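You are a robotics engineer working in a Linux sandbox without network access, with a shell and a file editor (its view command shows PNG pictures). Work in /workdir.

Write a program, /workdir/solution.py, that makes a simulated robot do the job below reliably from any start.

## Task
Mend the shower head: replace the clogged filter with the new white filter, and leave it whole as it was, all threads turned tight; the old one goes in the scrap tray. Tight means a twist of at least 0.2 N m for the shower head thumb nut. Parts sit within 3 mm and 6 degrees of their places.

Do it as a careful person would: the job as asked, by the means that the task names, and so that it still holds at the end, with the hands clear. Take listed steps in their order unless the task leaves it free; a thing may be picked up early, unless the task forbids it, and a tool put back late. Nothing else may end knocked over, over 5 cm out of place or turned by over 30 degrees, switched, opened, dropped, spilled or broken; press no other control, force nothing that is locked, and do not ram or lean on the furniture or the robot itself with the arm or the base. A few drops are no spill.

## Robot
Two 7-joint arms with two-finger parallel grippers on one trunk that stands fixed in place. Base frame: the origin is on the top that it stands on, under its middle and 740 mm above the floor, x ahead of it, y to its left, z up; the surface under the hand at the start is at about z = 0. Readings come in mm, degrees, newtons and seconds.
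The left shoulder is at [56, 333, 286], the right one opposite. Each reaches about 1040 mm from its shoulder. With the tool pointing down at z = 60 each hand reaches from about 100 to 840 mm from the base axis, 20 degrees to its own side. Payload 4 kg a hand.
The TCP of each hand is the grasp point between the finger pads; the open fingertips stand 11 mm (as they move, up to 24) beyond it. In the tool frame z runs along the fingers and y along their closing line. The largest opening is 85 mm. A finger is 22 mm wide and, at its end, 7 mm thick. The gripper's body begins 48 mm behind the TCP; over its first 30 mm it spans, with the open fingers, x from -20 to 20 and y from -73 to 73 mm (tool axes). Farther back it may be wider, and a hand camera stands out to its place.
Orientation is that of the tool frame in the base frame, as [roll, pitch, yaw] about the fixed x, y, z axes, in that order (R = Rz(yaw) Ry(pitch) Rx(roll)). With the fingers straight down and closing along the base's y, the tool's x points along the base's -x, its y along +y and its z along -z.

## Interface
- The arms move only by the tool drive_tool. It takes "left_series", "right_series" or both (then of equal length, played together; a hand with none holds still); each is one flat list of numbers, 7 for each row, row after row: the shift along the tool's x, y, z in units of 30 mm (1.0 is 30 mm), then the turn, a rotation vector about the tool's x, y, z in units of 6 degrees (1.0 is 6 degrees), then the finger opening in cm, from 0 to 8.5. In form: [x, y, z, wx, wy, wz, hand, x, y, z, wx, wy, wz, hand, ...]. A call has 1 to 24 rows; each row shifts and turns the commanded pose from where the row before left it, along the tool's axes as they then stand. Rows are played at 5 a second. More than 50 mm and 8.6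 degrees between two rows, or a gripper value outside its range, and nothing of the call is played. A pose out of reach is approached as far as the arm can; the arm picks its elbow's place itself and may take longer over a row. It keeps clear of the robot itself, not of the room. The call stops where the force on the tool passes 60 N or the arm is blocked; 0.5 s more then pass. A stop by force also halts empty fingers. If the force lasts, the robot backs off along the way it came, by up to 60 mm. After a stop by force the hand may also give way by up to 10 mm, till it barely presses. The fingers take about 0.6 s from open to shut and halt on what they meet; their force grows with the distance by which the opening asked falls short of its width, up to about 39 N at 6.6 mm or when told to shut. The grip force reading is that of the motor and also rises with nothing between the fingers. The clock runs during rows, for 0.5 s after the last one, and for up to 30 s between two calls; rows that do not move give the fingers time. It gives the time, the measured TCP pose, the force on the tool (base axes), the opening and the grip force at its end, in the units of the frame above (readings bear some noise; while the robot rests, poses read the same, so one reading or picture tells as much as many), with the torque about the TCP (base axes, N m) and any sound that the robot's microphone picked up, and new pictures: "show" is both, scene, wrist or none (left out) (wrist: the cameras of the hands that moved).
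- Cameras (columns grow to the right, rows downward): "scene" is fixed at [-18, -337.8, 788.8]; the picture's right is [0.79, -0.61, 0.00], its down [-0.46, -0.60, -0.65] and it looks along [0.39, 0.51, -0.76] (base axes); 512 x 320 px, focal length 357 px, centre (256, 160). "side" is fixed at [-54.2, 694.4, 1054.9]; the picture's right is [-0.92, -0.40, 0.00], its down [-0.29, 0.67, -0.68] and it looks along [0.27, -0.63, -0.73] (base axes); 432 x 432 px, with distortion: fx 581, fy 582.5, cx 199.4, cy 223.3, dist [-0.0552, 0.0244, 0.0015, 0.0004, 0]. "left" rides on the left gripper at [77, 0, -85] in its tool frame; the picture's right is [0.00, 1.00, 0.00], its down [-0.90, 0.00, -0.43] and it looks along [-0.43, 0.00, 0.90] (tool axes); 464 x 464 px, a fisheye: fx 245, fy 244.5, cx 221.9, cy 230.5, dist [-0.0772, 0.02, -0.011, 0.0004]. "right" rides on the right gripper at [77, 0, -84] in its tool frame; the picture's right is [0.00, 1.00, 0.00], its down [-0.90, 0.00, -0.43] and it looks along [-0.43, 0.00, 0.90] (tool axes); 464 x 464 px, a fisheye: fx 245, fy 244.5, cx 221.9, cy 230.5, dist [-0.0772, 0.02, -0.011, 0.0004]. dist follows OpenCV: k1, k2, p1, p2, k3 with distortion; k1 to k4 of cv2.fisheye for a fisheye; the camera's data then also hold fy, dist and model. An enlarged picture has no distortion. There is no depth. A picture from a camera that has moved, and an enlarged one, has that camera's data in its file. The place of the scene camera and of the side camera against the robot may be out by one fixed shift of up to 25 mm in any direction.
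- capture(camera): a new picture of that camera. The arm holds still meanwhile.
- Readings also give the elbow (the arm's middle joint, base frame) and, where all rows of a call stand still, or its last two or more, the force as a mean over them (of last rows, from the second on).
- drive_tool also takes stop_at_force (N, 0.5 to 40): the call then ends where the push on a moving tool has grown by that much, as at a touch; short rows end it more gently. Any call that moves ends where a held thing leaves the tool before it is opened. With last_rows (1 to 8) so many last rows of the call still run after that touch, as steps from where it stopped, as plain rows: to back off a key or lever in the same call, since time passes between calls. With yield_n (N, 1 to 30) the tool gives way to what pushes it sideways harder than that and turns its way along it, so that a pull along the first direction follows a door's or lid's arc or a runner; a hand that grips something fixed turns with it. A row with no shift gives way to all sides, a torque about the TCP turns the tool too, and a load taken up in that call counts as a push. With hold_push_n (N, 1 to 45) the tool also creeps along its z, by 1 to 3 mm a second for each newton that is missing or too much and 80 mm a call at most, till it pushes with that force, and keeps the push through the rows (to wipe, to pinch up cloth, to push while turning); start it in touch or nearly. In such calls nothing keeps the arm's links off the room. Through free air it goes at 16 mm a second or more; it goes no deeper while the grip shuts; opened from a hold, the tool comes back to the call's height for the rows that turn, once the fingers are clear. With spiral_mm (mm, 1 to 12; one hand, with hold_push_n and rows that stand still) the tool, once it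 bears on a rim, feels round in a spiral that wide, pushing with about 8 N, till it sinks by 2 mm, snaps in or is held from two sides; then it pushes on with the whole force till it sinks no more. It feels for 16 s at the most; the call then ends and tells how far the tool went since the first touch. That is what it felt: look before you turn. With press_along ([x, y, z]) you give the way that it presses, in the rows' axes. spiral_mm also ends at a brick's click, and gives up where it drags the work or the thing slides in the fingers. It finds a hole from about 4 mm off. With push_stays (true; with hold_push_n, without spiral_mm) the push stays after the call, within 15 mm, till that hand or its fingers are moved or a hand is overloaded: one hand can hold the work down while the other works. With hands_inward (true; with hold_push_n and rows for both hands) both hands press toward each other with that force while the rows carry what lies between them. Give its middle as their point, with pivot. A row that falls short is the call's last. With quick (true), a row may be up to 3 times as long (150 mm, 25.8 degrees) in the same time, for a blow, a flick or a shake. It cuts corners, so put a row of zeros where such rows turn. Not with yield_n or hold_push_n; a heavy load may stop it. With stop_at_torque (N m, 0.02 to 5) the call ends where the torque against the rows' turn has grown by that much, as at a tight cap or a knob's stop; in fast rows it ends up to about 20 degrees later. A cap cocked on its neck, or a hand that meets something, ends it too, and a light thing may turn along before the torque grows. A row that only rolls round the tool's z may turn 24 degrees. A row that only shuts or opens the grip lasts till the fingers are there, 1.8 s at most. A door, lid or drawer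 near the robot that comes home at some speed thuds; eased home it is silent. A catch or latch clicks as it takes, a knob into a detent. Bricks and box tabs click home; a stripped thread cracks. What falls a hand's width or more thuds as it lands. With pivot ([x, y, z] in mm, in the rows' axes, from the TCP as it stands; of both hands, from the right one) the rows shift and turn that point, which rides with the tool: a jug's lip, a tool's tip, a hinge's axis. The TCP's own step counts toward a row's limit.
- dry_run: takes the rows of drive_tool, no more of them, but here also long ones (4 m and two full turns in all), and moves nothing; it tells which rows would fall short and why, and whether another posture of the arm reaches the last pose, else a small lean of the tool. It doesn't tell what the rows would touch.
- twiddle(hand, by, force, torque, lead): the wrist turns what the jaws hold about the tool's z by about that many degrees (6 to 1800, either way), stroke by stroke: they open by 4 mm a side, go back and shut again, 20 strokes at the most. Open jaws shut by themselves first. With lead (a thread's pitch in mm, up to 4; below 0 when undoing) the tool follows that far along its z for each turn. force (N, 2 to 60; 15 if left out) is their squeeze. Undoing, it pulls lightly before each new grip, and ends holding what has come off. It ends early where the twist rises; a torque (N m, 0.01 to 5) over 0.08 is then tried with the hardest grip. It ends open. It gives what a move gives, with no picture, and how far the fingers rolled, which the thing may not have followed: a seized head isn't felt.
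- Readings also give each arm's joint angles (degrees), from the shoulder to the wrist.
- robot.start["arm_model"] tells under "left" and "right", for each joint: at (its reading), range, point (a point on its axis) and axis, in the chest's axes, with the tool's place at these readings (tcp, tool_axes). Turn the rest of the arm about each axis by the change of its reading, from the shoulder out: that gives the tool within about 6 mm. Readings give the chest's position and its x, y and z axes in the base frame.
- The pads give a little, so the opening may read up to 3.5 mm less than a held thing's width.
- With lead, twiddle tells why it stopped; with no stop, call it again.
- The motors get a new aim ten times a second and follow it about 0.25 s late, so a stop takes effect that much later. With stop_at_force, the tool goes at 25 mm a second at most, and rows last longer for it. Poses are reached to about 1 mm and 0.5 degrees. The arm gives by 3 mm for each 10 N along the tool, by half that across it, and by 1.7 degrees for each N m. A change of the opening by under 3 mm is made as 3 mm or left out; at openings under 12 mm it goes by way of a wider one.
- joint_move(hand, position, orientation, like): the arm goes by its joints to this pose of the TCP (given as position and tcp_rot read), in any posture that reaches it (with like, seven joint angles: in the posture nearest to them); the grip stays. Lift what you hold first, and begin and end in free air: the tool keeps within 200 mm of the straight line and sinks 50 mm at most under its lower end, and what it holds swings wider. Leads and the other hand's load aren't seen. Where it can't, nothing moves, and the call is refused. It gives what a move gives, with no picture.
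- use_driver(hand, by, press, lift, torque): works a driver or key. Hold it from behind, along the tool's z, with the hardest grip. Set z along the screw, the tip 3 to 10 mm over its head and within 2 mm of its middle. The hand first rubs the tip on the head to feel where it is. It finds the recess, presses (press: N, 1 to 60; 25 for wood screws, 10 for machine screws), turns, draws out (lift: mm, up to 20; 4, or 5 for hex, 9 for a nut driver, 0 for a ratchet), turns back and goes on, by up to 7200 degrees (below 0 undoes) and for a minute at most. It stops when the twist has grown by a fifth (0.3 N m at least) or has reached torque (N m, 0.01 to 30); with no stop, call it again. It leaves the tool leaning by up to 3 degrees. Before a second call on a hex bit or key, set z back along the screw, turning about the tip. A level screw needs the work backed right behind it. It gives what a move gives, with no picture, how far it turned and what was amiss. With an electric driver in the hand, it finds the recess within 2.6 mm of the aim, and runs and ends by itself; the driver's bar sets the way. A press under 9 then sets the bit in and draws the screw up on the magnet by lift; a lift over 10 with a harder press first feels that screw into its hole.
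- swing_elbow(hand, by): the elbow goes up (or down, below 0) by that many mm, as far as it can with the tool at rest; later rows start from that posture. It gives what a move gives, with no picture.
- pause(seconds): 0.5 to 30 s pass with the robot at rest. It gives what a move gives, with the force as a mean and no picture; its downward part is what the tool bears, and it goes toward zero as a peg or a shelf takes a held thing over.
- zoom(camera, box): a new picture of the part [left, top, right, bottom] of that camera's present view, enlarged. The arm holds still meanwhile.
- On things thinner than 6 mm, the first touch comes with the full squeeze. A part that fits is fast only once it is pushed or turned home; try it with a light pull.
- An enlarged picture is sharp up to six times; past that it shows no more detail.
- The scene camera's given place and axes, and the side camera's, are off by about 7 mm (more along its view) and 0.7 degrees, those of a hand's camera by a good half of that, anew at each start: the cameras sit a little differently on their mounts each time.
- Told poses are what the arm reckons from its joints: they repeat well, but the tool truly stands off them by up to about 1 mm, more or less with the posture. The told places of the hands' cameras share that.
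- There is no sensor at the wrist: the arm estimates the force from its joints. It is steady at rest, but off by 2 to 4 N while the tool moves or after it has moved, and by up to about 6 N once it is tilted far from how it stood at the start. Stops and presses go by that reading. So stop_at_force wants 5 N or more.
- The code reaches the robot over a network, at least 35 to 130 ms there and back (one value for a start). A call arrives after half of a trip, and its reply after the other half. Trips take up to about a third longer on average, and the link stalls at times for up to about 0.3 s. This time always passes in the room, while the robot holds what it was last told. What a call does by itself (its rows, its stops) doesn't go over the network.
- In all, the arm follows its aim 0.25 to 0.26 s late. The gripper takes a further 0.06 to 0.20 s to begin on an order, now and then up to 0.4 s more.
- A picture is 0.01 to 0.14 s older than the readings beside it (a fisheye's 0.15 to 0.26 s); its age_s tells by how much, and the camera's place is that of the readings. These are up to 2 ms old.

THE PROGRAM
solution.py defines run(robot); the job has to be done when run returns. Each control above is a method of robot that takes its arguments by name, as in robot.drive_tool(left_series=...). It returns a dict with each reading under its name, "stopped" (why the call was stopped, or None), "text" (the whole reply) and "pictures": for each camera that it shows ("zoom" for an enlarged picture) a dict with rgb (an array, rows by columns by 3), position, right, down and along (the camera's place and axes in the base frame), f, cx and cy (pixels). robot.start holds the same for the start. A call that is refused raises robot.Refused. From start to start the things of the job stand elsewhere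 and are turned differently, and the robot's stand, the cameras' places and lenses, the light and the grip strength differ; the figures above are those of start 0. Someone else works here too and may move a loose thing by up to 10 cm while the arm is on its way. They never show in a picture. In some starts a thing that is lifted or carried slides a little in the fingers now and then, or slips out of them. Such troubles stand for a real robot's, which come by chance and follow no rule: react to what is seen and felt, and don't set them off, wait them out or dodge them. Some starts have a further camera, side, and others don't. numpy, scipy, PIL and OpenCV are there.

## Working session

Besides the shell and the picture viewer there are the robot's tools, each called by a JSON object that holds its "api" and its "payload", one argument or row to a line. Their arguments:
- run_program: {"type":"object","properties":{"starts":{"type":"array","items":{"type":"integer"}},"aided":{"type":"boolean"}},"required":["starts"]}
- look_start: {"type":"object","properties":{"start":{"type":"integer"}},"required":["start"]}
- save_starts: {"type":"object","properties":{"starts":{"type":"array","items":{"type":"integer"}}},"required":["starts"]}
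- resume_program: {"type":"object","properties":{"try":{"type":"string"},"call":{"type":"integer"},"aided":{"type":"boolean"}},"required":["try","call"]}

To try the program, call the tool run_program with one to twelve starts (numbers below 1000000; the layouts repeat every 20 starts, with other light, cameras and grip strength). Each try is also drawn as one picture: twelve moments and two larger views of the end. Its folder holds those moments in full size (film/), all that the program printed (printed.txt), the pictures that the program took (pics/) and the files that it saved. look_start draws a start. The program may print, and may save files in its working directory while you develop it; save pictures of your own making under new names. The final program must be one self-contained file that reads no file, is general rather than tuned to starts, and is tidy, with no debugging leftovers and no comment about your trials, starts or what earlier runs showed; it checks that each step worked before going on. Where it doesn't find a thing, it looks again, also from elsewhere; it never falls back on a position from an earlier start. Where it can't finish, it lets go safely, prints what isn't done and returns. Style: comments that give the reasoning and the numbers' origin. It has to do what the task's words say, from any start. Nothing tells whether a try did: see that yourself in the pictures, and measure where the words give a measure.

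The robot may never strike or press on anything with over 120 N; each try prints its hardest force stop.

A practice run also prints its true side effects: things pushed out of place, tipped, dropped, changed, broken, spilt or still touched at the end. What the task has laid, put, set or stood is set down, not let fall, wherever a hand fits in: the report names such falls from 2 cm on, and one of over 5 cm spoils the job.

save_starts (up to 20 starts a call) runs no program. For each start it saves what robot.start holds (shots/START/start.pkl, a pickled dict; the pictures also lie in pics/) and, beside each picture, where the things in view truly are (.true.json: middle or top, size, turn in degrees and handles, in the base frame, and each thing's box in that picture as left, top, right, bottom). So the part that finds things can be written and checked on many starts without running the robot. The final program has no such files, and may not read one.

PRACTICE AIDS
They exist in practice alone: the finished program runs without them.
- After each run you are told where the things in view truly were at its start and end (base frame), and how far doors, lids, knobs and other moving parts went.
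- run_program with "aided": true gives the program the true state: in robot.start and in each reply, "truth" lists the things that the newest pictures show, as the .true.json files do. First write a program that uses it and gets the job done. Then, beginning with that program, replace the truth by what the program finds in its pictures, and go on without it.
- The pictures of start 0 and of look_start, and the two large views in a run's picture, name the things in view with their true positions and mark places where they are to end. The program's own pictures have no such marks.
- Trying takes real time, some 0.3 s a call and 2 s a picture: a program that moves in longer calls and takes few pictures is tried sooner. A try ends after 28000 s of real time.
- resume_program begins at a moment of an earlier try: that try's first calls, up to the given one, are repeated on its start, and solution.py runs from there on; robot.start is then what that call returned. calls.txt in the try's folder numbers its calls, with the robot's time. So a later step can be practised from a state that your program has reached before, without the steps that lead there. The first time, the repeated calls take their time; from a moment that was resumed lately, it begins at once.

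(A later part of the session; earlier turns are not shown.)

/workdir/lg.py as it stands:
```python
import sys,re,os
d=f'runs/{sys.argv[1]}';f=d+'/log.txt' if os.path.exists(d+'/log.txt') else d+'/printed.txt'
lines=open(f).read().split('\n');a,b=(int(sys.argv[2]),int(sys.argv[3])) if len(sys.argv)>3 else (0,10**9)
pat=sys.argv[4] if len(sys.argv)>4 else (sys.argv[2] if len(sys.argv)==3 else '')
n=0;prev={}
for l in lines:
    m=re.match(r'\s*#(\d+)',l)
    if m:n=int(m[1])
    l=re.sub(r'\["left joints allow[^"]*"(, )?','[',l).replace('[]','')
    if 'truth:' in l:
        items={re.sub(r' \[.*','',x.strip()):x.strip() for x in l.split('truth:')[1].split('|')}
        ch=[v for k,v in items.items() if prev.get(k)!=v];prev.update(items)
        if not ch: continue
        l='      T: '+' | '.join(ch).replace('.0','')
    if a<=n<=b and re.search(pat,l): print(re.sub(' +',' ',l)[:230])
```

{"api": "run_program", "payload": {
  "starts": [44,45,46,47,48,49,50,51,52,53,54,55],
  "aided": true
}}

```text
start 44: the program ran to its end; ended at 1168 s after 668 calls; force stops 0; side effects: sh body was pushed out of place; picture: runs/022_start44/film.png
truly, at the start (base frame, mm): white filter middle [468.0, -30.0, 15.0], turned 45.0 degrees; spray face middle [330.0, 160.0, 81.0], turned -90.0 degrees; shower head thumb nut middle [330.0, 160.0, 108.0], turned -90.0 degrees; scrap tray top [310.0, -120.0, 13.0], turned -90.0 degrees; scrap tray middle [310.0, -120.0, 20.0], turned -90.0 degrees; shower head leaflet middle [644.0, 193.0, 133.0], turned -89.0 degrees; shower head body middle [330.0, 160.0, 61.0], turned -90.0 degrees; shower head parts board middle [360.0, 160.0, 13.0], turned -90.0 degrees
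truly, at the end (base frame, mm): white filter middle [468.0, -30.0, 15.0], turned 45.0 degrees; spray face middle [376.0, 416.0, 81.0], turned -175.0 degrees; shower head thumb nut middle [377.0, 417.0, 115.0], turned 23.0 degrees; scrap tray top [310.0, -120.0, 13.0], turned -90.0 degrees; shower head parts board middle [360.0, 160.0, 13.0], turned -90.0 degrees; shower head body middle [377.0, 417.0, 61.0], turned -177.0 degrees; shower head leaflet middle [644.0, 193.0, 133.0], turned -89.0 degrees; scrap tray middle [310.0, -120.0, 20.0], turned -90.0 degrees
#83 Trouble with the thumb nut: stopped in row 2 (left hand): the force on the tool changed by as much as was asked; the commanded pose now lies on the row's line, as far along as the tool got
#202 Trouble with the thumb nut: the thumb nut is not to be seen
#315 Trouble with the thumb nut: the thumb nut is not to be seen
#428 Trouble with the thumb nut: the thumb nut is not to be seen
#547 Trouble with the thumb nut: the thumb nut is not to be seen
#666 Trouble with the thumb nut: the thumb nut is not to be seen
#666 Stopped: 6 attempts at the thumb nut have failed
#668 Not done: take off the thumb nut; take off the spray face; take off the swirl wheel; take off the flow limiter; lay the clogged filter in the scrap tray; put on the white filter; put on the flow limiter; put on the swirl wheel; put on the spray face; screw the thumb nut tight; check the head and the tray

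start 45: the program ran to its end; ended at 652 s after 431 calls; force stops 0; side effects: none; picture: runs/022_start45/film.png
truly, at the start (base frame, mm): white filter middle [343.0, -36.0, 15.0], turned -126.0 degrees; spray face middle [280.0, 160.0, 81.0], turned -90.0 degrees; shower head thumb nut middle [280.0, 160.0, 108.0], turned -90.0 degrees; scrap tray top [260.0, -120.0, 13.0], turned -90.0 degrees; shower head body middle [280.0, 160.0, 61.0], turned -90.0 degrees; shower head leaflet middle [589.0, 123.0, 133.0], turned -90.0 degrees; scrap tray middle [260.0, -120.0, 20.0], turned -90.0 degrees; shower head parts board middle [310.0, 160.0, 13.0], turned -90.0 degrees
truly, at the end (base frame, mm): white filter middle [280.0, 159.0, 67.0], turned -131.0 degrees; spray face middle [280.0, 159.0, 81.0], turned -89.0 degrees; shower head thumb nut middle [280.0, 159.0, 108.0], turned -132.0 degrees; clogged filter middle [260.0, -120.0, 19.0], turned -79.0 degrees; scrap tray top [260.0, -120.0, 13.0], turned -90.0 degrees; shower head body middle [280.0, 159.0, 61.0], turned -93.0 degrees; shower head parts board middle [310.0, 160.0, 13.0], turned -90.0 degrees; scrap tray middle [260.0, -120.0, 20.0], turned -90.0 degrees; shower head leaflet middle [589.0, 123.0, 133.0], turned -90.0 degrees
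#431 Done: the white filter is in, the nut is tight and the clogged filter is in the tray.

start 46: the program ran to its end; ended at 792 s after 502 calls; force stops 0; side effects: none; picture: runs/022_start46/film.png
truly, at the start (base frame, mm): white filter middle [329.0, -7.0, 15.0], turned -12.0 degrees; spray face middle [330.0, 160.0, 81.0], turned -90.0 degrees; shower head thumb nut middle [330.0, 160.0, 108.0], turned -90.0 degrees; scrap tray top [310.0, -120.0, 13.0], turned -90.0 degrees; shower head body middle [330.0, 160.0, 61.0], turned -90.0 degrees; scrap tray middle [310.0, -120.0, 20.0], turned -90.0 degrees; shower head parts board middle [360.0, 160.0, 13.0], turned -90.0 degrees; shower head leaflet middle [643.0, 146.0, 133.0], turned -90.0 degrees
truly, at the end (base frame, mm): white filter middle [330.0, 160.0, 67.0], turned 47.0 degrees; spray face middle [330.0, 160.0, 81.0], turned -89.0 degrees; shower head thumb nut middle [330.0, 160.0, 108.0], turned -169.0 degrees; clogged filter middle [312.0, -120.0, 19.0], turned -88.0 degrees; scrap tray top [310.0, -120.0, 13.0], turned -90.0 degrees; shower head body middle [330.0, 160.0, 61.0], turned -94.0 degrees; shower head parts board middle [360.0, 160.0, 13.0], turned -90.0 degrees; scrap tray middle [310.0, -120.0, 20.0], turned -90.0 degrees; shower head leaflet middle [643.0, 146.0, 133.0], turned -90.0 degrees
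#372 Trouble with the thumb nut: stopped in row 10 (left hand): the held thing left the tool; the commanded pose is now the measured one
#502 Done: the white filter is in, the nut is tight and the clogged filter is in the tray.

start 47: the program ran to its end; ended at 669 s after 455 calls; force stops 0; side effects: none; picture: runs/022_start47/film.png
truly, at the start (base frame, mm): white filter middle [415.0, -55.0, 15.0], turned -5.0 degrees; spray face middle [330.0, 160.0, 81.0], turned -90.0 degrees; shower head thumb nut middle [330.0, 160.0, 108.0], turned -90.0 degrees; scrap tray top [310.0, -120.0, 13.0], turned -90.0 degrees; shower head leaflet middle [647.0, 213.0, 133.0], turned -90.0 degrees; shower head body middle [330.0, 160.0, 61.0], turned -90.0 degrees; scrap tray middle [310.0, -120.0, 20.0], turned -90.0 degrees; shower head parts board middle [360.0, 160.0, 13.0], turned -90.0 degrees
truly, at the end (base frame, mm): white filter middle [330.0, 159.0, 67.0], turned -4.0 degrees; spray face middle [330.0, 159.0, 81.0], turned -89.0 degrees; shower head thumb nut middle [330.0, 159.0, 108.0], turned -108.0 degrees; clogged filter middle [311.0, -121.0, 19.0], turned -87.0 degrees; scrap tray top [310.0, -120.0, 13.0], turned -90.0 degrees; shower head body middle [330.0, 159.0, 61.0], turned -94.0 degrees; shower head parts board middle [360.0, 160.0, 13.0], turned -90.0 degrees; scrap tray middle [310.0, -120.0, 20.0], turned -90.0 degrees; shower head leaflet middle [647.0, 213.0, 133.0], turned -90.0 degrees
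#455 Done: the white filter is in, the nut is tight and the clogged filter is in the tray.

start 48: the program ran to its end; ended at 738 s after 472 calls; force stops 0; side effects: none; picture: runs/022_start48/film.png
truly, at the start (base frame, mm): white filter middle [421.0, -9.0, 15.0], turned 148.0 degrees; spray face middle [330.0, 160.0, 81.0], turned -90.0 degrees; shower head thumb nut middle [330.0, 160.0, 108.0], turned -90.0 degrees; scrap tray top [310.0, -120.0, 13.0], turned -90.0 degrees; scrap tray middle [310.0, -120.0, 20.0], turned -90.0 degrees; shower head body middle [330.0, 160.0, 61.0], turned -90.0 degrees; shower head parts board middle [360.0, 160.0, 13.0], turned -90.0 degrees; shower head leaflet middle [637.0, 160.0, 133.0], turned -90.0 degrees
truly, at the end (base frame, mm): white filter middle [330.0, 160.0, 67.0], turned 146.0 degrees; spray face middle [330.0, 161.0, 81.0], turned 61.0 degrees; shower head thumb nut middle [330.0, 160.0, 108.0], turned -128.0 degrees; clogged filter middle [311.0, -120.0, 19.0], turned -85.0 degrees; scrap tray top [310.0, -120.0, 13.0], turned -90.0 degrees; shower head body middle [330.0, 160.0, 61.0], turned -93.0 degrees; shower head parts board middle [360.0, 160.0, 13.0], turned -90.0 degrees; scrap tray middle [310.0, -120.0, 20.0], turned -90.0 degrees; shower head leaflet middle [637.0, 160.0, 133.0], turned -90.0 degrees
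#331 Trouble with the spray face: the fingers did not close on it
#472 Done: the white filter is in, the nut is tight and the clogged filter is in the tray.

start 49: the program ran to its end; ended at 719 s after 456 calls; force stops 0; side effects: none; picture: runs/022_start49/film.png
truly, at the start (base frame, mm): white filter middle [399.0, -68.0, 15.0], turned -29.0 degrees; spray face middle [280.0, 110.0, 81.0], turned -90.0 degrees; shower head thumb nut middle [280.0, 110.0, 108.0], turned -90.0 degrees; scrap tray top [260.0, -170.0, 13.0], turned -90.0 degrees; shower head body middle [280.0, 110.0, 61.0], turned -90.0 degrees; shower head leaflet middle [593.0, 62.0, 133.0], turned -90.0 degrees; scrap tray middle [260.0, -170.0, 20.0], turned -90.0 degrees; shower head parts board middle [310.0, 110.0, 13.0], turned -90.0 degrees
truly, at the end (base frame, mm): white filter middle [281.0, 110.0, 67.0], turned -30.0 degrees; spray face middle [280.0, 110.0, 81.0], turned -99.0 degrees; shower head thumb nut middle [280.0, 110.0, 108.0], turned -108.0 degrees; clogged filter middle [262.0, -169.0, 19.0], turned -88.0 degrees; scrap tray top [260.0, -170.0, 13.0], turned -90.0 degrees; shower head body middle [280.0, 110.0, 61.0], turned -93.0 degrees; shower head parts board middle [310.0, 110.0, 13.0], turned -90.0 degrees; scrap tray middle [260.0, -170.0, 20.0], turned -90.0 degrees; shower head leaflet middle [593.0, 62.0, 133.0], turned -90.0 degrees
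#456 Done: the white filter is in, the nut is tight and the clogged filter is in the tray.

start 50: the program ran to its end; ended at 732 s after 474 calls; force stops 0; side effects: none; picture: runs/022_start50/film.png
truly, at the start (base frame, mm): white filter middle [450.0, 42.0, 15.0], turned -34.0 degrees; spray face middle [330.0, 210.0, 81.0], turned -90.0 degrees; shower head thumb nut middle [330.0, 210.0, 108.0], turned -90.0 degrees; scrap tray top [310.0, -70.0, 13.0], turned -90.0 degrees; shower head body middle [330.0, 210.0, 61.0], turned -90.0 degrees; scrap tray middle [310.0, -70.0, 20.0], turned -90.0 degrees; shower head parts board middle [360.0, 210.0, 13.0], turned -90.0 degrees; shower head leaflet middle [637.0, 210.0, 133.0], turned -90.0 degrees
truly, at the end (base frame, mm): white filter middle [331.0, 210.0, 67.0], turned -36.0 degrees; spray face middle [330.0, 210.0, 81.0], turned -87.0 degrees; shower head thumb nut middle [330.0, 210.0, 108.0], turned -111.0 degrees; clogged filter middle [310.0, -70.0, 19.0], turned -87.0 degrees; scrap tray top [310.0, -70.0, 13.0], turned -90.0 degrees; shower head body middle [330.0, 210.0, 61.0], turned -93.0 degrees; shower head parts board middle [360.0, 210.0, 13.0], turned -90.0 degrees; scrap tray middle [310.0, -70.0, 20.0], turned -90.0 degrees; shower head leaflet middle [637.0, 210.0, 133.0], turned -90.0 degrees
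#208 Trouble with the white filter: it has been moved
#474 Done: the white filter is in, the nut is tight and the clogged filter is in the tray.

start 51: the program ran to its end; ended at 708 s after 452 calls; force stops 0; side effects: none; picture: runs/022_start51/film.png
truly, at the start (base frame, mm): white filter middle [416.0, -36.0, 15.0], turned -64.0 degrees; spray face middle [330.0, 110.0, 81.0], turned -90.0 degrees; shower head thumb nut middle [330.0, 110.0, 108.0], turned -90.0 degrees; scrap tray top [310.0, -170.0, 13.0], turned -90.0 degrees; scrap tray middle [310.0, -170.0, 20.0], turned -90.0 degrees; shower head body middle [330.0, 110.0, 61.0], turned -90.0 degrees; shower head leaflet middle [637.0, 110.0, 133.0], turned -90.0 degrees; shower head parts board middle [360.0, 110.0, 13.0], turned -90.0 degrees
truly, at the end (base frame, mm): white filter middle [330.0, 109.0, 67.0], turned -65.0 degrees; spray face middle [330.0, 110.0, 81.0], turned -86.0 degrees; shower head thumb nut middle [330.0, 110.0, 108.0], turned -154.0 degrees; clogged filter middle [310.0, -171.0, 19.0], turned -88.0 degrees; scrap tray top [310.0, -170.0, 13.0], turned -90.0 degrees; shower head body middle [330.0, 110.0, 61.0], turned -93.0 degrees; shower head parts board middle [360.0, 110.0, 13.0], turned -90.0 degrees; scrap tray middle [310.0, -170.0, 20.0], turned -90.0 degrees; shower head leaflet middle [637.0, 110.0, 133.0], turned -90.0 degrees
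#452 Done: the white filter is in, the nut is tight and the clogged filter is in the tray.

start 52: the program ran to its end; ended at 683 s after 449 calls; force stops 0; side effects: none; picture: runs/022_start52/film.png
truly, at the start (base frame, mm): white filter middle [401.0, -64.0, 15.0], turned -36.0 degrees; spray face middle [330.0, 160.0, 81.0], turned -90.0 degrees; shower head thumb nut middle [330.0, 160.0, 108.0], turned -90.0 degrees; scrap tray top [310.0, -120.0, 13.0], turned -90.0 degrees; scrap tray middle [310.0, -120.0, 20.0], turned -90.0 degrees; shower head body middle [330.0, 160.0, 61.0], turned -90.0 degrees; shower head parts board middle [360.0, 160.0, 13.0], turned -90.0 degrees; shower head leaflet middle [646.0, 135.0, 133.0], turned -89.0 degrees
truly, at the end (base frame, mm): white filter middle [330.0, 161.0, 67.0], turned -19.0 degrees; spray face middle [331.0, 161.0, 81.0], turned -83.0 degrees; shower head thumb nut middle [330.0, 161.0, 108.0], turned -113.0 degrees; clogged filter middle [311.0, -120.0, 19.0], turned -88.0 degrees; scrap tray top [310.0, -120.0, 13.0], turned -90.0 degrees; shower head body middle [330.0, 161.0, 61.0], turned -93.0 degrees; shower head parts board middle [360.0, 160.0, 13.0], turned -90.0 degrees; scrap tray middle [310.0, -120.0, 20.0], turned -90.0 degrees; shower head leaflet middle [646.0, 135.0, 133.0], turned -89.0 degrees
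#449 Done: the white filter is in, the nut is tight and the clogged filter is in the tray.

start 53: the program ran to its end; ended at 767 s after 506 calls; force stops 0; side effects: none; picture: runs/022_start53/film.png
truly, at the start (base frame, mm): white filter middle [338.0, -10.0, 15.0], turned 123.0 degrees; spray face middle [330.0, 160.0, 81.0], turned -90.0 degrees; shower head thumb nut middle [330.0, 160.0, 108.0], turned -90.0 degrees; scrap tray top [310.0, -120.0, 13.0], turned -90.0 degrees; shower head body middle [330.0, 160.0, 61.0], turned -90.0 degrees; shower head parts board middle [360.0, 160.0, 13.0], turned -90.0 degrees; shower head leaflet middle [642.0, 122.0, 133.0], turned -89.0 degrees; scrap tray middle [310.0, -120.0, 20.0], turned -90.0 degrees
truly, at the end (base frame, mm): white filter middle [330.0, 160.0, 67.0], turned 65.0 degrees; spray face middle [330.0, 160.0, 81.0], turned -84.0 degrees; shower head thumb nut middle [330.0, 160.0, 108.0], turned -178.0 degrees; clogged filter middle [312.0, -120.0, 19.0], turned -80.0 degrees; scrap tray top [310.0, -120.0, 13.0], turned -90.0 degrees; shower head body middle [330.0, 160.0, 61.0], turned -94.0 degrees; shower head parts board middle [360.0, 160.0, 13.0], turned -90.0 degrees; scrap tray middle [310.0, -120.0, 20.0], turned -90.0 degrees; shower head leaflet middle [642.0, 122.0, 133.0], turned -89.0 degrees
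#89 Trouble with the thumb nut: stopped in row 12 (left hand): the held thing left the tool; the commanded pose is now the measured one
#330 Trouble with the swirl wheel: the fingers did not close on it
#506 Done: the white filter is in, the nut is tight and the clogged filter is in the tray.

start 54: the program ran to its end; ended at 805 s after 492 calls; force stops 0; side effects: none; picture: runs/022_start54/film.png
truly, at the start (base frame, mm): white filter middle [307.0, -82.0, 15.0], turned -26.0 degrees; spray face middle [280.0, 110.0, 81.0], turned -90.0 degrees; shower head thumb nut middle [280.0, 110.0, 108.0], turned -90.0 degrees; scrap tray top [260.0, -170.0, 13.0], turned -90.0 degrees; shower head body middle [280.0, 110.0, 61.0], turned -90.0 degrees; scrap tray middle [260.0, -170.0, 20.0], turned -90.0 degrees; shower head leaflet middle [594.0, 145.0, 133.0], turned -91.0 degrees; shower head parts board middle [310.0, 110.0, 13.0], turned -90.0 degrees
truly, at the end (base frame, mm): white filter middle [280.0, 110.0, 67.0], turned 64.0 degrees; spray face middle [280.0, 110.0, 81.0], turned -90.0 degrees; shower head thumb nut middle [280.0, 110.0, 108.0], turned 176.0 degrees; clogged filter middle [261.0, -170.0, 19.0], turned -74.0 degrees; scrap tray top [260.0, -170.0, 13.0], turned -90.0 degrees; shower head body middle [280.0, 110.0, 61.0], turned -93.0 degrees; shower head parts board middle [310.0, 110.0, 13.0], turned -90.0 degrees; scrap tray middle [260.0, -170.0, 20.0], turned -90.0 degrees; shower head leaflet middle [594.0, 145.0, 133.0], turned -91.0 degrees
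#89 Trouble with the thumb nut: stopped in row 10 (left hand): the held thing left the tool; the commanded pose is now the measured one
#282 Trouble with the flow limiter: stopped in row 14 (left hand): the held thing left the tool; the commanded pose is now the measured one
#492 Done: the white filter is in, the nut is tight and the clogged filter is in the tray.

start 55: the program ran to its end; ended at 634 s after 424 calls; force stops 0; side effects: none; picture: runs/022_start55/film.png
truly, at the start (base frame, mm): white filter middle [403.0, -73.0, 15.0], turned -73.0 degrees; spray face middle [330.0, 110.0, 81.0], turned -90.0 degrees; shower head thumb nut middle [330.0, 110.0, 108.0], turned -90.0 degrees; scrap tray top [310.0, -170.0, 13.0], turned -90.0 degrees; scrap tray middle [310.0, -170.0, 20.0], turned -90.0 degrees; shower head body middle [330.0, 110.0, 61.0], turned -90.0 degrees; shower head leaflet middle [637.0, 110.0, 133.0], turned -90.0 degrees; shower head parts board middle [360.0, 110.0, 13.0], turned -90.0 degrees
truly, at the end (base frame, mm): white filter middle [330.0, 109.0, 67.0], turned -73.0 degrees; spray face middle [330.0, 109.0, 81.0], turned -90.0 degrees; shower head thumb nut middle [330.0, 109.0, 108.0], turned -129.0 degrees; clogged filter middle [311.0, -170.0, 19.0], turned -89.0 degrees; scrap tray top [310.0, -170.0, 13.0], turned -90.0 degrees; shower head body middle [330.0, 109.0, 61.0], turned -93.0 degrees; shower head parts board middle [360.0, 110.0, 13.0], turned -90.0 degrees; scrap tray middle [310.0, -170.0, 20.0], turned -90.0 degrees; shower head leaflet middle [637.0, 110.0, 133.0], turned -90.0 degrees
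#424 Done: the white filter is in, the nut is tight and the clogged filter is in the tray.
```

```bash
cd /workdir && python3 lg.py 022_start44 0 95 | grep -vE 'settle' | cut -c1-235
```

```text
===== find the head, the tray and the white filter call 0
 #1 t3 f>prepare at [439.9, 318.2, 385.1] aim [439.9 318.2 385.1] yaw 180 w 85.2 g 0 F [0.0, 0.0, 0.0] Mz -0.01 
 #2 t4 surveys>take_posture at [439.9, 318.0, 329.0] aim [439.9 318.2 330. ] yaw 180 w 85.2 g 0 F [0.1, 0.3, 0.3] Mz 0.03 q [-48 23 -71 90 22 83 155]
 #3 t15 surveys>take_posture at [329.4, 105.0, 330.1] aim [439.9 318.2 330. ] yaw -0 w 85.2 g 0 F [1.2, -2.3, -0.6] Mz 0.03 q [ 52 6 14 96 -1 78 -38]
 #4 t16 surveys>travel at [330.4, 104.5, 330.1] aim [330. 105. 330.] yaw 0 w 85.2 g 0 F [0.4, -0.9, -0.4] Mz -0.02 q [ 52 6 14 96 -2 78 -38]
 T: white filter [468, -30] z[9, 21] tilt0 | spray face [330, 160] z[61, 101] tilt0 | thumb nut [330, 160] z[101, 115] tilt0 | body [330, 160] z[9, 112] tilt0 | scrap tray [310, -120] z[9, 31] tilt0
 #7 t18 calibrate_on>travel at [290.8, 158.6, 209.6] aim [290.8 157.5 210. ] yaw 0 w 85.2 g 0 F [0.4, 0.2, -1.1] Mz 0.07 q [ 49 4 14 122 -1 54 -35]
 #9 t21 calibrate_on>travel at [326.9, 157.9, 175.2] aim [326.8 157.6 175. ] yaw 90 w 85.2 g 0 F [-0.3, 0.1, -0.5] Mz -0.10 q [ 85 20 67 122 -23 52 -95]
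 #10 t23 calibrate_on>travel at [325.8, 158.2, 159.7] aim [326.8 157.8 160. ] yaw 90 w 85.2 g 0 F [0.9, -0.9, 0.1] Mz 0.10 q [ 82 21 64 124 -26 50 -92]
 #12 t27 calibrate_on>travel at [328.8, 157.5, 175.4] aim [328.3 157.8 175. ] yaw -150 w 85.2 g 0 F [-0.2, -0.4, -0.4] Mz 0.05 q [-22 53 -97 119 54 78 54]
 #13 t28 calibrate_on>travel at [328.3, 157.7, 159.9] aim [328.6 157.6 160. ] yaw -150 w 85.2 g 0 F [0.3, -0.7, -0.8] Mz 0.16 q [-21 54 -95 121 56 76 53]
 #15 t31 calibrate_on>travel at [329.2, 159.0, 174.6] aim [328.9 159.3 175. ] yaw -60 w 85.2 g 0 F [0.6, -1.9, -1.7] Mz 0.03 q [ 3 16 -36 120 12 48 14]
 #16 t32 calibrate_on>travel at [329.0, 159.1, 160.4] aim [329. 159.2 160. ] yaw -60 w 85.2 g 0 F [0.3, -1.0, -0.2] Mz 0.12 q [ 4 17 -35 121 14 46 13]
 #18 t35 calibrate_on>travel at [328.9, 159.5, 175.0] aim [328.3 159.6 175. ] yaw -0 w 85.2 g 0 F [0.4, 0.1, -1.3] Mz -0.12 q [ 37 12 6 121 -2 47 -30]
 #19 t37 calibrate_on>travel at [328.4, 160.0, 145.1] aim [328.6 159.6 145. ] yaw -0 w 85.2 g 0 F [0.3, -0.2, -0.6] Mz 0.15 q [ 37 15 6 124 -2 41 -29]
 cal 6 [24, 24, 24, 23, 24, 21] (array([-1.34, -0.6 , -0.42, 0.43, -0.08, -0.35]), array([328.73, 159.65]), np.float64(0.26523634799537005))
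 #21 t39 surveys>take_posture at [327.8, 159.4, 330.0] aim [328.5 159.8 330. ] yaw -0 w 85.2 g 0 F [0.1, -0.4, -0.7] Mz -0.04 q [ 37 1 5 101 0 78 -32]
 #22 t40 surveys>take_posture at [330.2, 104.8, 330.0] aim [328.5 159.8 330. ] yaw -0 w 85.2 g 0 F [-0.2, -0.5, -1.5] Mz 0.00 q [ 53 6 15 96 -2 78 -38]
 #23 t42 surveys>travel at [330.1, 105.1, 330.1] aim [330. 105. 330.] yaw 0 w 85.2 g 0 F [-0.3, -0.2, -1.1] Mz 0.01 q [ 53 6 15 96 -2 78 -38]
 #25 t43 surveys>take_posture at [330.1, 105.1, 330.1] aim [330. 105. 330.] yaw -0 w 85.2 g 0 F [0.3, -0.3, -0.8] Mz 0.02 q [ 53 6 15 96 -2 78 -38]
 #26 t44 surveys>take_posture at [330.1, 105.1, 330.1] aim [330. 105. 330.] yaw -0 w 85.2 g 0 F [0.4, 0.0, -0.8] Mz 0.02 q [ 53 6 15 96 -2 78 -38]
 #27 t45 surveys>travel at [330.1, 105.1, 330.1] aim [330. 105. 330.] yaw -0 w 85.2 g 0 F [0.3, -0.2, -0.9] Mz 0.02 q [ 53 6 15 96 -2 78 -38]
 #29 t48 look_down_on>travel at [469.7, -30.4, 174.3] aim [470.1 -30.9 175. ] yaw 0 w 85.2 g 0 F [-0.1, 0.2, -0.1] Mz 0.08 q [ 49 38 13 77 -9 66 -35]
 fit[9] filter [466.16 -31.22 20.97 -0.01 -0.02] sup 1.00 lead 303
===== take off the thumb nut call 30
 #31 t51 look_down_on>travel at [328.8, 160.2, 174.7] aim [328.7 159.6 175. ] yaw -0 w 85.2 g 0 F [0.6, -0.7, -0.5] Mz 0.03 q [ 44 12 14 121 -4 47 -27]
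 fit[10] thumb nut [328.39 159.55 114.69 -0.04 0.29] sup 0.96 lead 94
 #33 t53 bring>fetch at [328.9, 160.1, 174.9] aim [328.75 159.9 174.85] yaw -0 w 45.2 g 0 F [1.4, -1.0, -0.7] Mz 0.04 
 #34 t54 bring>fetch at [328.2, 159.1, 157.4] aim [328.4 159.5 156.9] yaw 0 w 45.2 g 0 F [0.0, -0.2, -0.3] Mz 0.04 
 fit[11] thumb nut [328.49 159.35 114.72 -0.06 0.07] sup 0.95 lead 92
 #36 t57 bring>fetch at [328.6, 158.8, 126.5] aim [328.5 159.3 126.9] yaw 0 w 45.2 g 0 F [0.5, -0.3, 1.1] Mz -0.03 
 #40 t61 fetch>shut_on at [327.9, 159.6, 126.9] aim [328.05 159.6 126.95] yaw 0 w 26.8 g 43 F [1.3, -0.5, -0.1] Mz 0.13 
 #41 t63 draw_off>unscrew at [328.1, 159.4, 127.1] aim [328. 159.6 127.8] yaw 90 w 26.8 g 44 F [1.5, -0.2, -2.3] Mz 0.07 
 T: spray face [330, 161] z[61, 102] tilt0 | thumb nut [330, 161] z[102, 116] tilt0 | body [330, 161] z[9, 113] tilt0
 fit[12] thumb nut [327.65 160.87 115.14 -0.51 -0.14] sup 0.88 lead 78
 #43 t68 unscrew>take_nut at [329.6, 159.4, 127.7] aim [328.7 159.6 127.1] yaw -150 w 36.4 g 0 F [-0.3, -0.8, 0.2] Mz 0.02 
 #44 t69 take_nut>shut_on at [329.6, 159.3, 127.8] aim [328.7 159.6 127.1] yaw -150 w 26.0 g 44 F [0.1, -1.0, 0.4] Mz 0.01 
 #45 t73 draw_off>unscrew at [329.1, 159.7, 127.9] aim [328.7 159.6 127.9] yaw 90 w 24.8 g 41 F [0.3, -2.0, -1.5] Mz -0.03 
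 T: spray face [331, 159] z[61, 101] tilt1 | thumb nut [330, 159] z[102, 116] tilt1 | body [330, 159] z[9, 112] tilt1
 fit[13] thumb nut [328.39 158.45 115.35 0.19 0.27] sup 0.78 lead 58
 #47 t78 unscrew>take_nut at [329.1, 159.8, 128.2] aim [328.7 159.6 127.3] yaw -150 w 35.6 g 0 F [-0.1, -1.1, -0.9] Mz -0.05 
 #48 t80 take_nut>shut_on at [328.8, 159.4, 127.0] aim [328.7 159.6 127.3] yaw -150 w 26.8 g 44 F [0.8, -0.6, -0.3] Mz -0.06 
 #49 t83 draw_off>unscrew at [328.5, 159.2, 127.5] aim [328.7 159.6 128.1] yaw 90 w 26.4 g 43 F [0.3, -0.1, -2.4] Mz -0.02 
 T: spray face [330, 159] z[61, 102] tilt1 | thumb nut [330, 159] z[103, 117] tilt1 | body [330, 160] z[9, 113] tilt1
 fit[14] thumb nut [327.98 158.1 116.64 0.86 0.19] sup 0.86 lead 74
 #51 t88 unscrew>take_nut at [328.8, 159.2, 129.1] aim [328.7 159.6 128.6] yaw -150 w 36.0 g 0 F [1.1, -0.2, -1.7] Mz 0.00 
 #52 t89 take_nut>shut_on at [328.8, 159.3, 129.2] aim [328.7 159.6 128.6] yaw -150 w 26.8 g 44 F [1.4, -0.3, -1.2] Mz 0.01 
 #53 t93 draw_off>unscrew at [329.0, 159.3, 129.8] aim [328.7 159.6 129.4] yaw 90 w 26.8 g 44 F [1.3, -0.2, -0.2] Mz -0.06 
 T: spray face [331, 159] z[61, 102] tilt1 | thumb nut [331, 158] z[104, 118] tilt1 | body [330, 159] z[9, 113] tilt1
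 fit[15] thumb nut [328.6 157.32 117.01 0.84 0.41] sup 0.90 lead 82
 #55 t97 unscrew>take_nut at [328.9, 160.0, 129.4] aim [328.7 159.6 129. ] yaw -150 w 36.4 g 0 F [0.2, -0.9, -1.2] Mz 0.00 
 #56 t99 take_nut>shut_on at [328.9, 159.9, 129.0] aim [328.7 159.6 129. ] yaw -150 w 25.2 g 44 F [1.3, -0.3, -1.2] Mz -0.01 
 #57 t102 draw_off>unscrew at [328.9, 158.9, 129.6] aim [328.7 159.6 129.8] yaw 90 w 24.8 g 44 F [0.0, -1.1, -0.2] Mz 0.02 
 T: spray face [330, 159] z[61, 102] tilt1 | thumb nut [330, 158] z[105, 119] tilt1
 fit[16] thumb nut [328.44 157.75 118.09 0.68 0.4 ] sup 0.84 lead 70
 #59 t107 unscrew>take_nut at [329.0, 159.7, 130.3] aim [328.7 159.6 130. ] yaw -150 w 35.6 g 0 F [0.1, -0.6, 0.0] Mz 0.04 
 #60 t108 take_nut>shut_on at [329.0, 159.6, 130.5] aim [328.7 159.6 130. ] yaw -150 w 26.4 g 44 F [0.6, -1.3, 0.6] Mz 0.02 
 #61 t112 draw_off>unscrew at [328.8, 159.1, 130.3] aim [328.7 159.6 130.8] yaw 90 w 24.8 g 44 F [0.6, -1.5, -1.7] Mz 0.10 
 T: spray face [330, 160] z[61, 102] tilt1 | thumb nut [330, 159] z[105, 120] tilt1
 fit[17] thumb nut [328.31 158.05 118.37 0.46 0.56] sup 0.81 lead 64
 #63 t117 unscrew>take_nut at [329.0, 159.5, 130.4] aim [328.7 159.6 130.3] yaw -150 w 35.6 g 0 F [0.2, -0.7, -0.9] Mz -0.04 
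 #64 t118 take_nut>shut_on at [329.0, 159.4, 130.4] aim [328.7 159.6 130.3] yaw -150 w 26.4 g 44 F [0.8, -0.9, -0.8] Mz -0.04 
 #65 t122 draw_off>unscrew at [328.4, 159.0, 130.9] aim [328.7 159.6 131.1] yaw 90 w 26.4 g 44 F [-0.1, -1.1, -2.0] Mz -0.02 
 T: thumb nut [330, 159] z[106, 121] tilt1
 fit[18] thumb nut [327.86 158.13 119.4 0.79 0.24] sup 0.88 lead 78
 #67 t126 unscrew>take_nut at [329.1, 159.5, 131.2] aim [328.7 159.6 131.3] yaw -150 w 36.0 g 0 F [0.1, 0.4, -1.1] Mz 0.04 
 #68 t127 take_nut>shut_on at [329.1, 159.5, 131.3] aim [328.7 159.6 131.3] yaw -150 w 26.8 g 44 F [0.2, 0.7, -0.4] Mz 0.07 
 #69 t131 draw_off>unscrew at [328.4, 159.1, 132.1] aim [328.7 159.6 132.1] yaw 90 w 26.8 g 44 F [0.0, -0.6, -2.2] Mz 0.12 
 T: spray face [330, 159] z[61, 102] tilt1 | thumb nut [330, 159] z[107, 122] tilt1
 fit[19] thumb nut [327.97 157.7 120.59 0.63 0.26] sup 0.91 lead 84
 #71 t132 draw_off>unscrew at [328.4, 159.5, 140.9] aim [328.7 159.6 140.1] yaw 90 w 26.8 g 44 F [1.8, -0.3, -3.6] Mz 0.05 
 T: spray face [330, 160] z[70, 111] tilt1 | thumb nut [330, 159] z[116, 130] tilt1 | body [330, 160] z[18, 122] tilt1
 jets 109.1 (13)
 #73 t134 draw_off>unscrew at [328.2, 159.2, 132.3] aim [328.5 159.6 132.5] yaw 90 w 26.8 g 44 F [-0.5, -1.6, -3.6] Mz 0.03 
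 #74 t138 unscrew>take_nut at [328.9, 159.7, 132.3] aim [328.7 159.6 132.5] yaw -150 w 36.4 g 0 F [0.4, -0.6, 0.3] Mz 0.04 
 #75 t140 take_nut>shut_on at [329.1, 159.6, 132.3] aim [328.7 159.6 132.5] yaw -150 w 24.8 g 40 F [0.5, -1.0, 0.2] Mz 0.02 
 #76 t143 draw_off>unscrew at [328.6, 159.3, 132.6] aim [328.7 159.6 133.3] yaw 90 w 24.8 g 41 F [-0.8, -1.4, -0.9] Mz -0.12 
 T: spray face [330, 159] z[61, 102] tilt1 | thumb nut [330, 158] z[108, 122] tilt1 | body [330, 159] z[9, 113] tilt1
 fit[21] thumb nut [328.23 157.86 121.14 0.32 0.27] sup 0.81 lead 64
 #78 t145 draw_off>unscrew at [329.6, 159.8, 141.2] aim [328.7 159.6 141.3] yaw 90 w 24.8 g 42 F [0.6, -0.5, 0.8] Mz 0.02 
 T: spray face [331, 161] z[61, 102] tilt1 | thumb nut [331, 160] z[108, 122] tilt1 | body [330, 160] z[9, 113] tilt1
 jets 100.1 (14)
 #80 t146 fetch>draw_off at [329.4, 159.9, 144.4] aim [329.2 159.7 145.5] yaw 90 w 24.8 g 42 F [1.6, -1.3, -3.7] Mz 0.01 
 T: spray face [331, 161] z[64, 105] tilt1 | thumb nut [331, 160] z[111, 126] tilt1 | body [330, 160] z[12, 116] tilt1
 fit[23] thumb nut [328.98 160.03 124.37 -0.18 0.79] sup 0.80 lead 62
 #82 t150 set_down>travel at [389.5, 254.8, 175.6] aim [389.9 254.5 175. ] yaw 0 w 24.8 g 42 F [1.3, -0.7, -3.4] Mz 0.02 q [ 44 16 38 118 -13 50 1]
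 #83 t152 park>set_down at [389.9, 255.2, 141.5] aim [389.7 254.6 53. ] yaw 0 w 24.8 g 42 F [0.8, -0.5, -2.7] Mz -0.01 STOP stopped in row 2 (left hand): the force on the tool changed by as much as was asked; the commanded pose no
Trouble with the thumb nut: stopped in row 2 (left hand): the force on the tool changed by as much as was asked; the commanded pose now lies on the row's line, as far along as the tool got
 #84 t154 set_down>travel at [399.5, 334.0, 175.1] aim [399.9 334.5 175. ] yaw -0 w 24.8 g 42 F [0.0, -1.1, -3.0] Mz -0.06 q [ 30 16 38 118 -13 50 16]
 #85 t157 let_go>set_down at [400.9, 334.2, 140.6] aim [399.7 334.2 53. ] yaw -0 w 24.8 g 42 F [0.5, -0.4, -3.0] Mz -0.03 STOP stopped in row 2 (left hand): the force on the tool changed by as much as was asked; the commanded pose
 #86 t160 set_down>travel at [438.8, 193.4, 175.0] aim [439.9 194.5 175. ] yaw -0 w 24.8 g 42 F [1.3, -1.2, -2.2] Mz -0.05 q [ 46 24 35 107 -16 54 -3]
 #87 t162 let_go>set_down at [440.0, 193.6, 139.8] aim [439.4 194. 53. ] yaw 0 w 24.8 g 42 F [0.0, -0.1, -3.4] Mz 0.02 STOP stopped in row 3 (left hand): the force on the tool changed by as much as was asked; the commanded pose no
 #88 t165 set_down>travel at [388.8, 415.5, 174.8] aim [389.9 414.5 175. ] yaw -0 w 24.8 g 42 F [0.8, 0.2, -2.6] Mz -0.05 q [ 18 17 40 118 -13 50 30]
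 #89 t168 let_go>set_down at [390.0, 414.9, 139.1] aim [389.4 415. 53. ] yaw -0 w 24.8 g 42 F [0.0, -0.8, -2.6] Mz 0.00 STOP stopped in row 3 (left hand): the force on the tool changed by as much as was asked; the commanded pose n
 #90 t169 let_go>release at [388.5, 414.7, 139.1] aim [390. 414.9 139.1] yaw -0 w 38.7 g 0 F [-0.2, -0.8, -0.1] Mz -0.04 
 #91 t170 let_go>release at [388.5, 415.2, 175.1] aim [390. 414.9 175. ] yaw -0 w 39.3 g 0 F [0.8, -1.0, -1.3] Mz -0.09 
 #92 t172 bring>take_posture at [388.3, 415.4, 330.2] aim [389.2 415. 330. ] yaw 0 w 39.3 g 0 F [0.2, -2.0, 0.2] Mz 0.01 q [21 4 39 99 -3 78 19]
 #93 t176 bring>take_posture at [329.2, 104.9, 329.4] aim [389.2 415. 330. ] yaw 0 w 39.3 g 0 F [0.4, -0.2, -0.9] Mz -0.03 q [ 52 6 13 96 -1 78 -38]
 #94 t180 look_down_on>travel at [390.1, 415.7, 175.3] aim [389.9 415.5 175. ] yaw 15 w 38.7 g 0 F [-0.3, -0.8, -0.8] Mz -0.02 q [ 14 16 35 118 -12 50 13]
 T: spray face [376, 416] z[61, 101] tilt0 | thumb nut [377, 417] z[108, 122] tilt0 | body [377, 417] z[9, 112] tilt0
```

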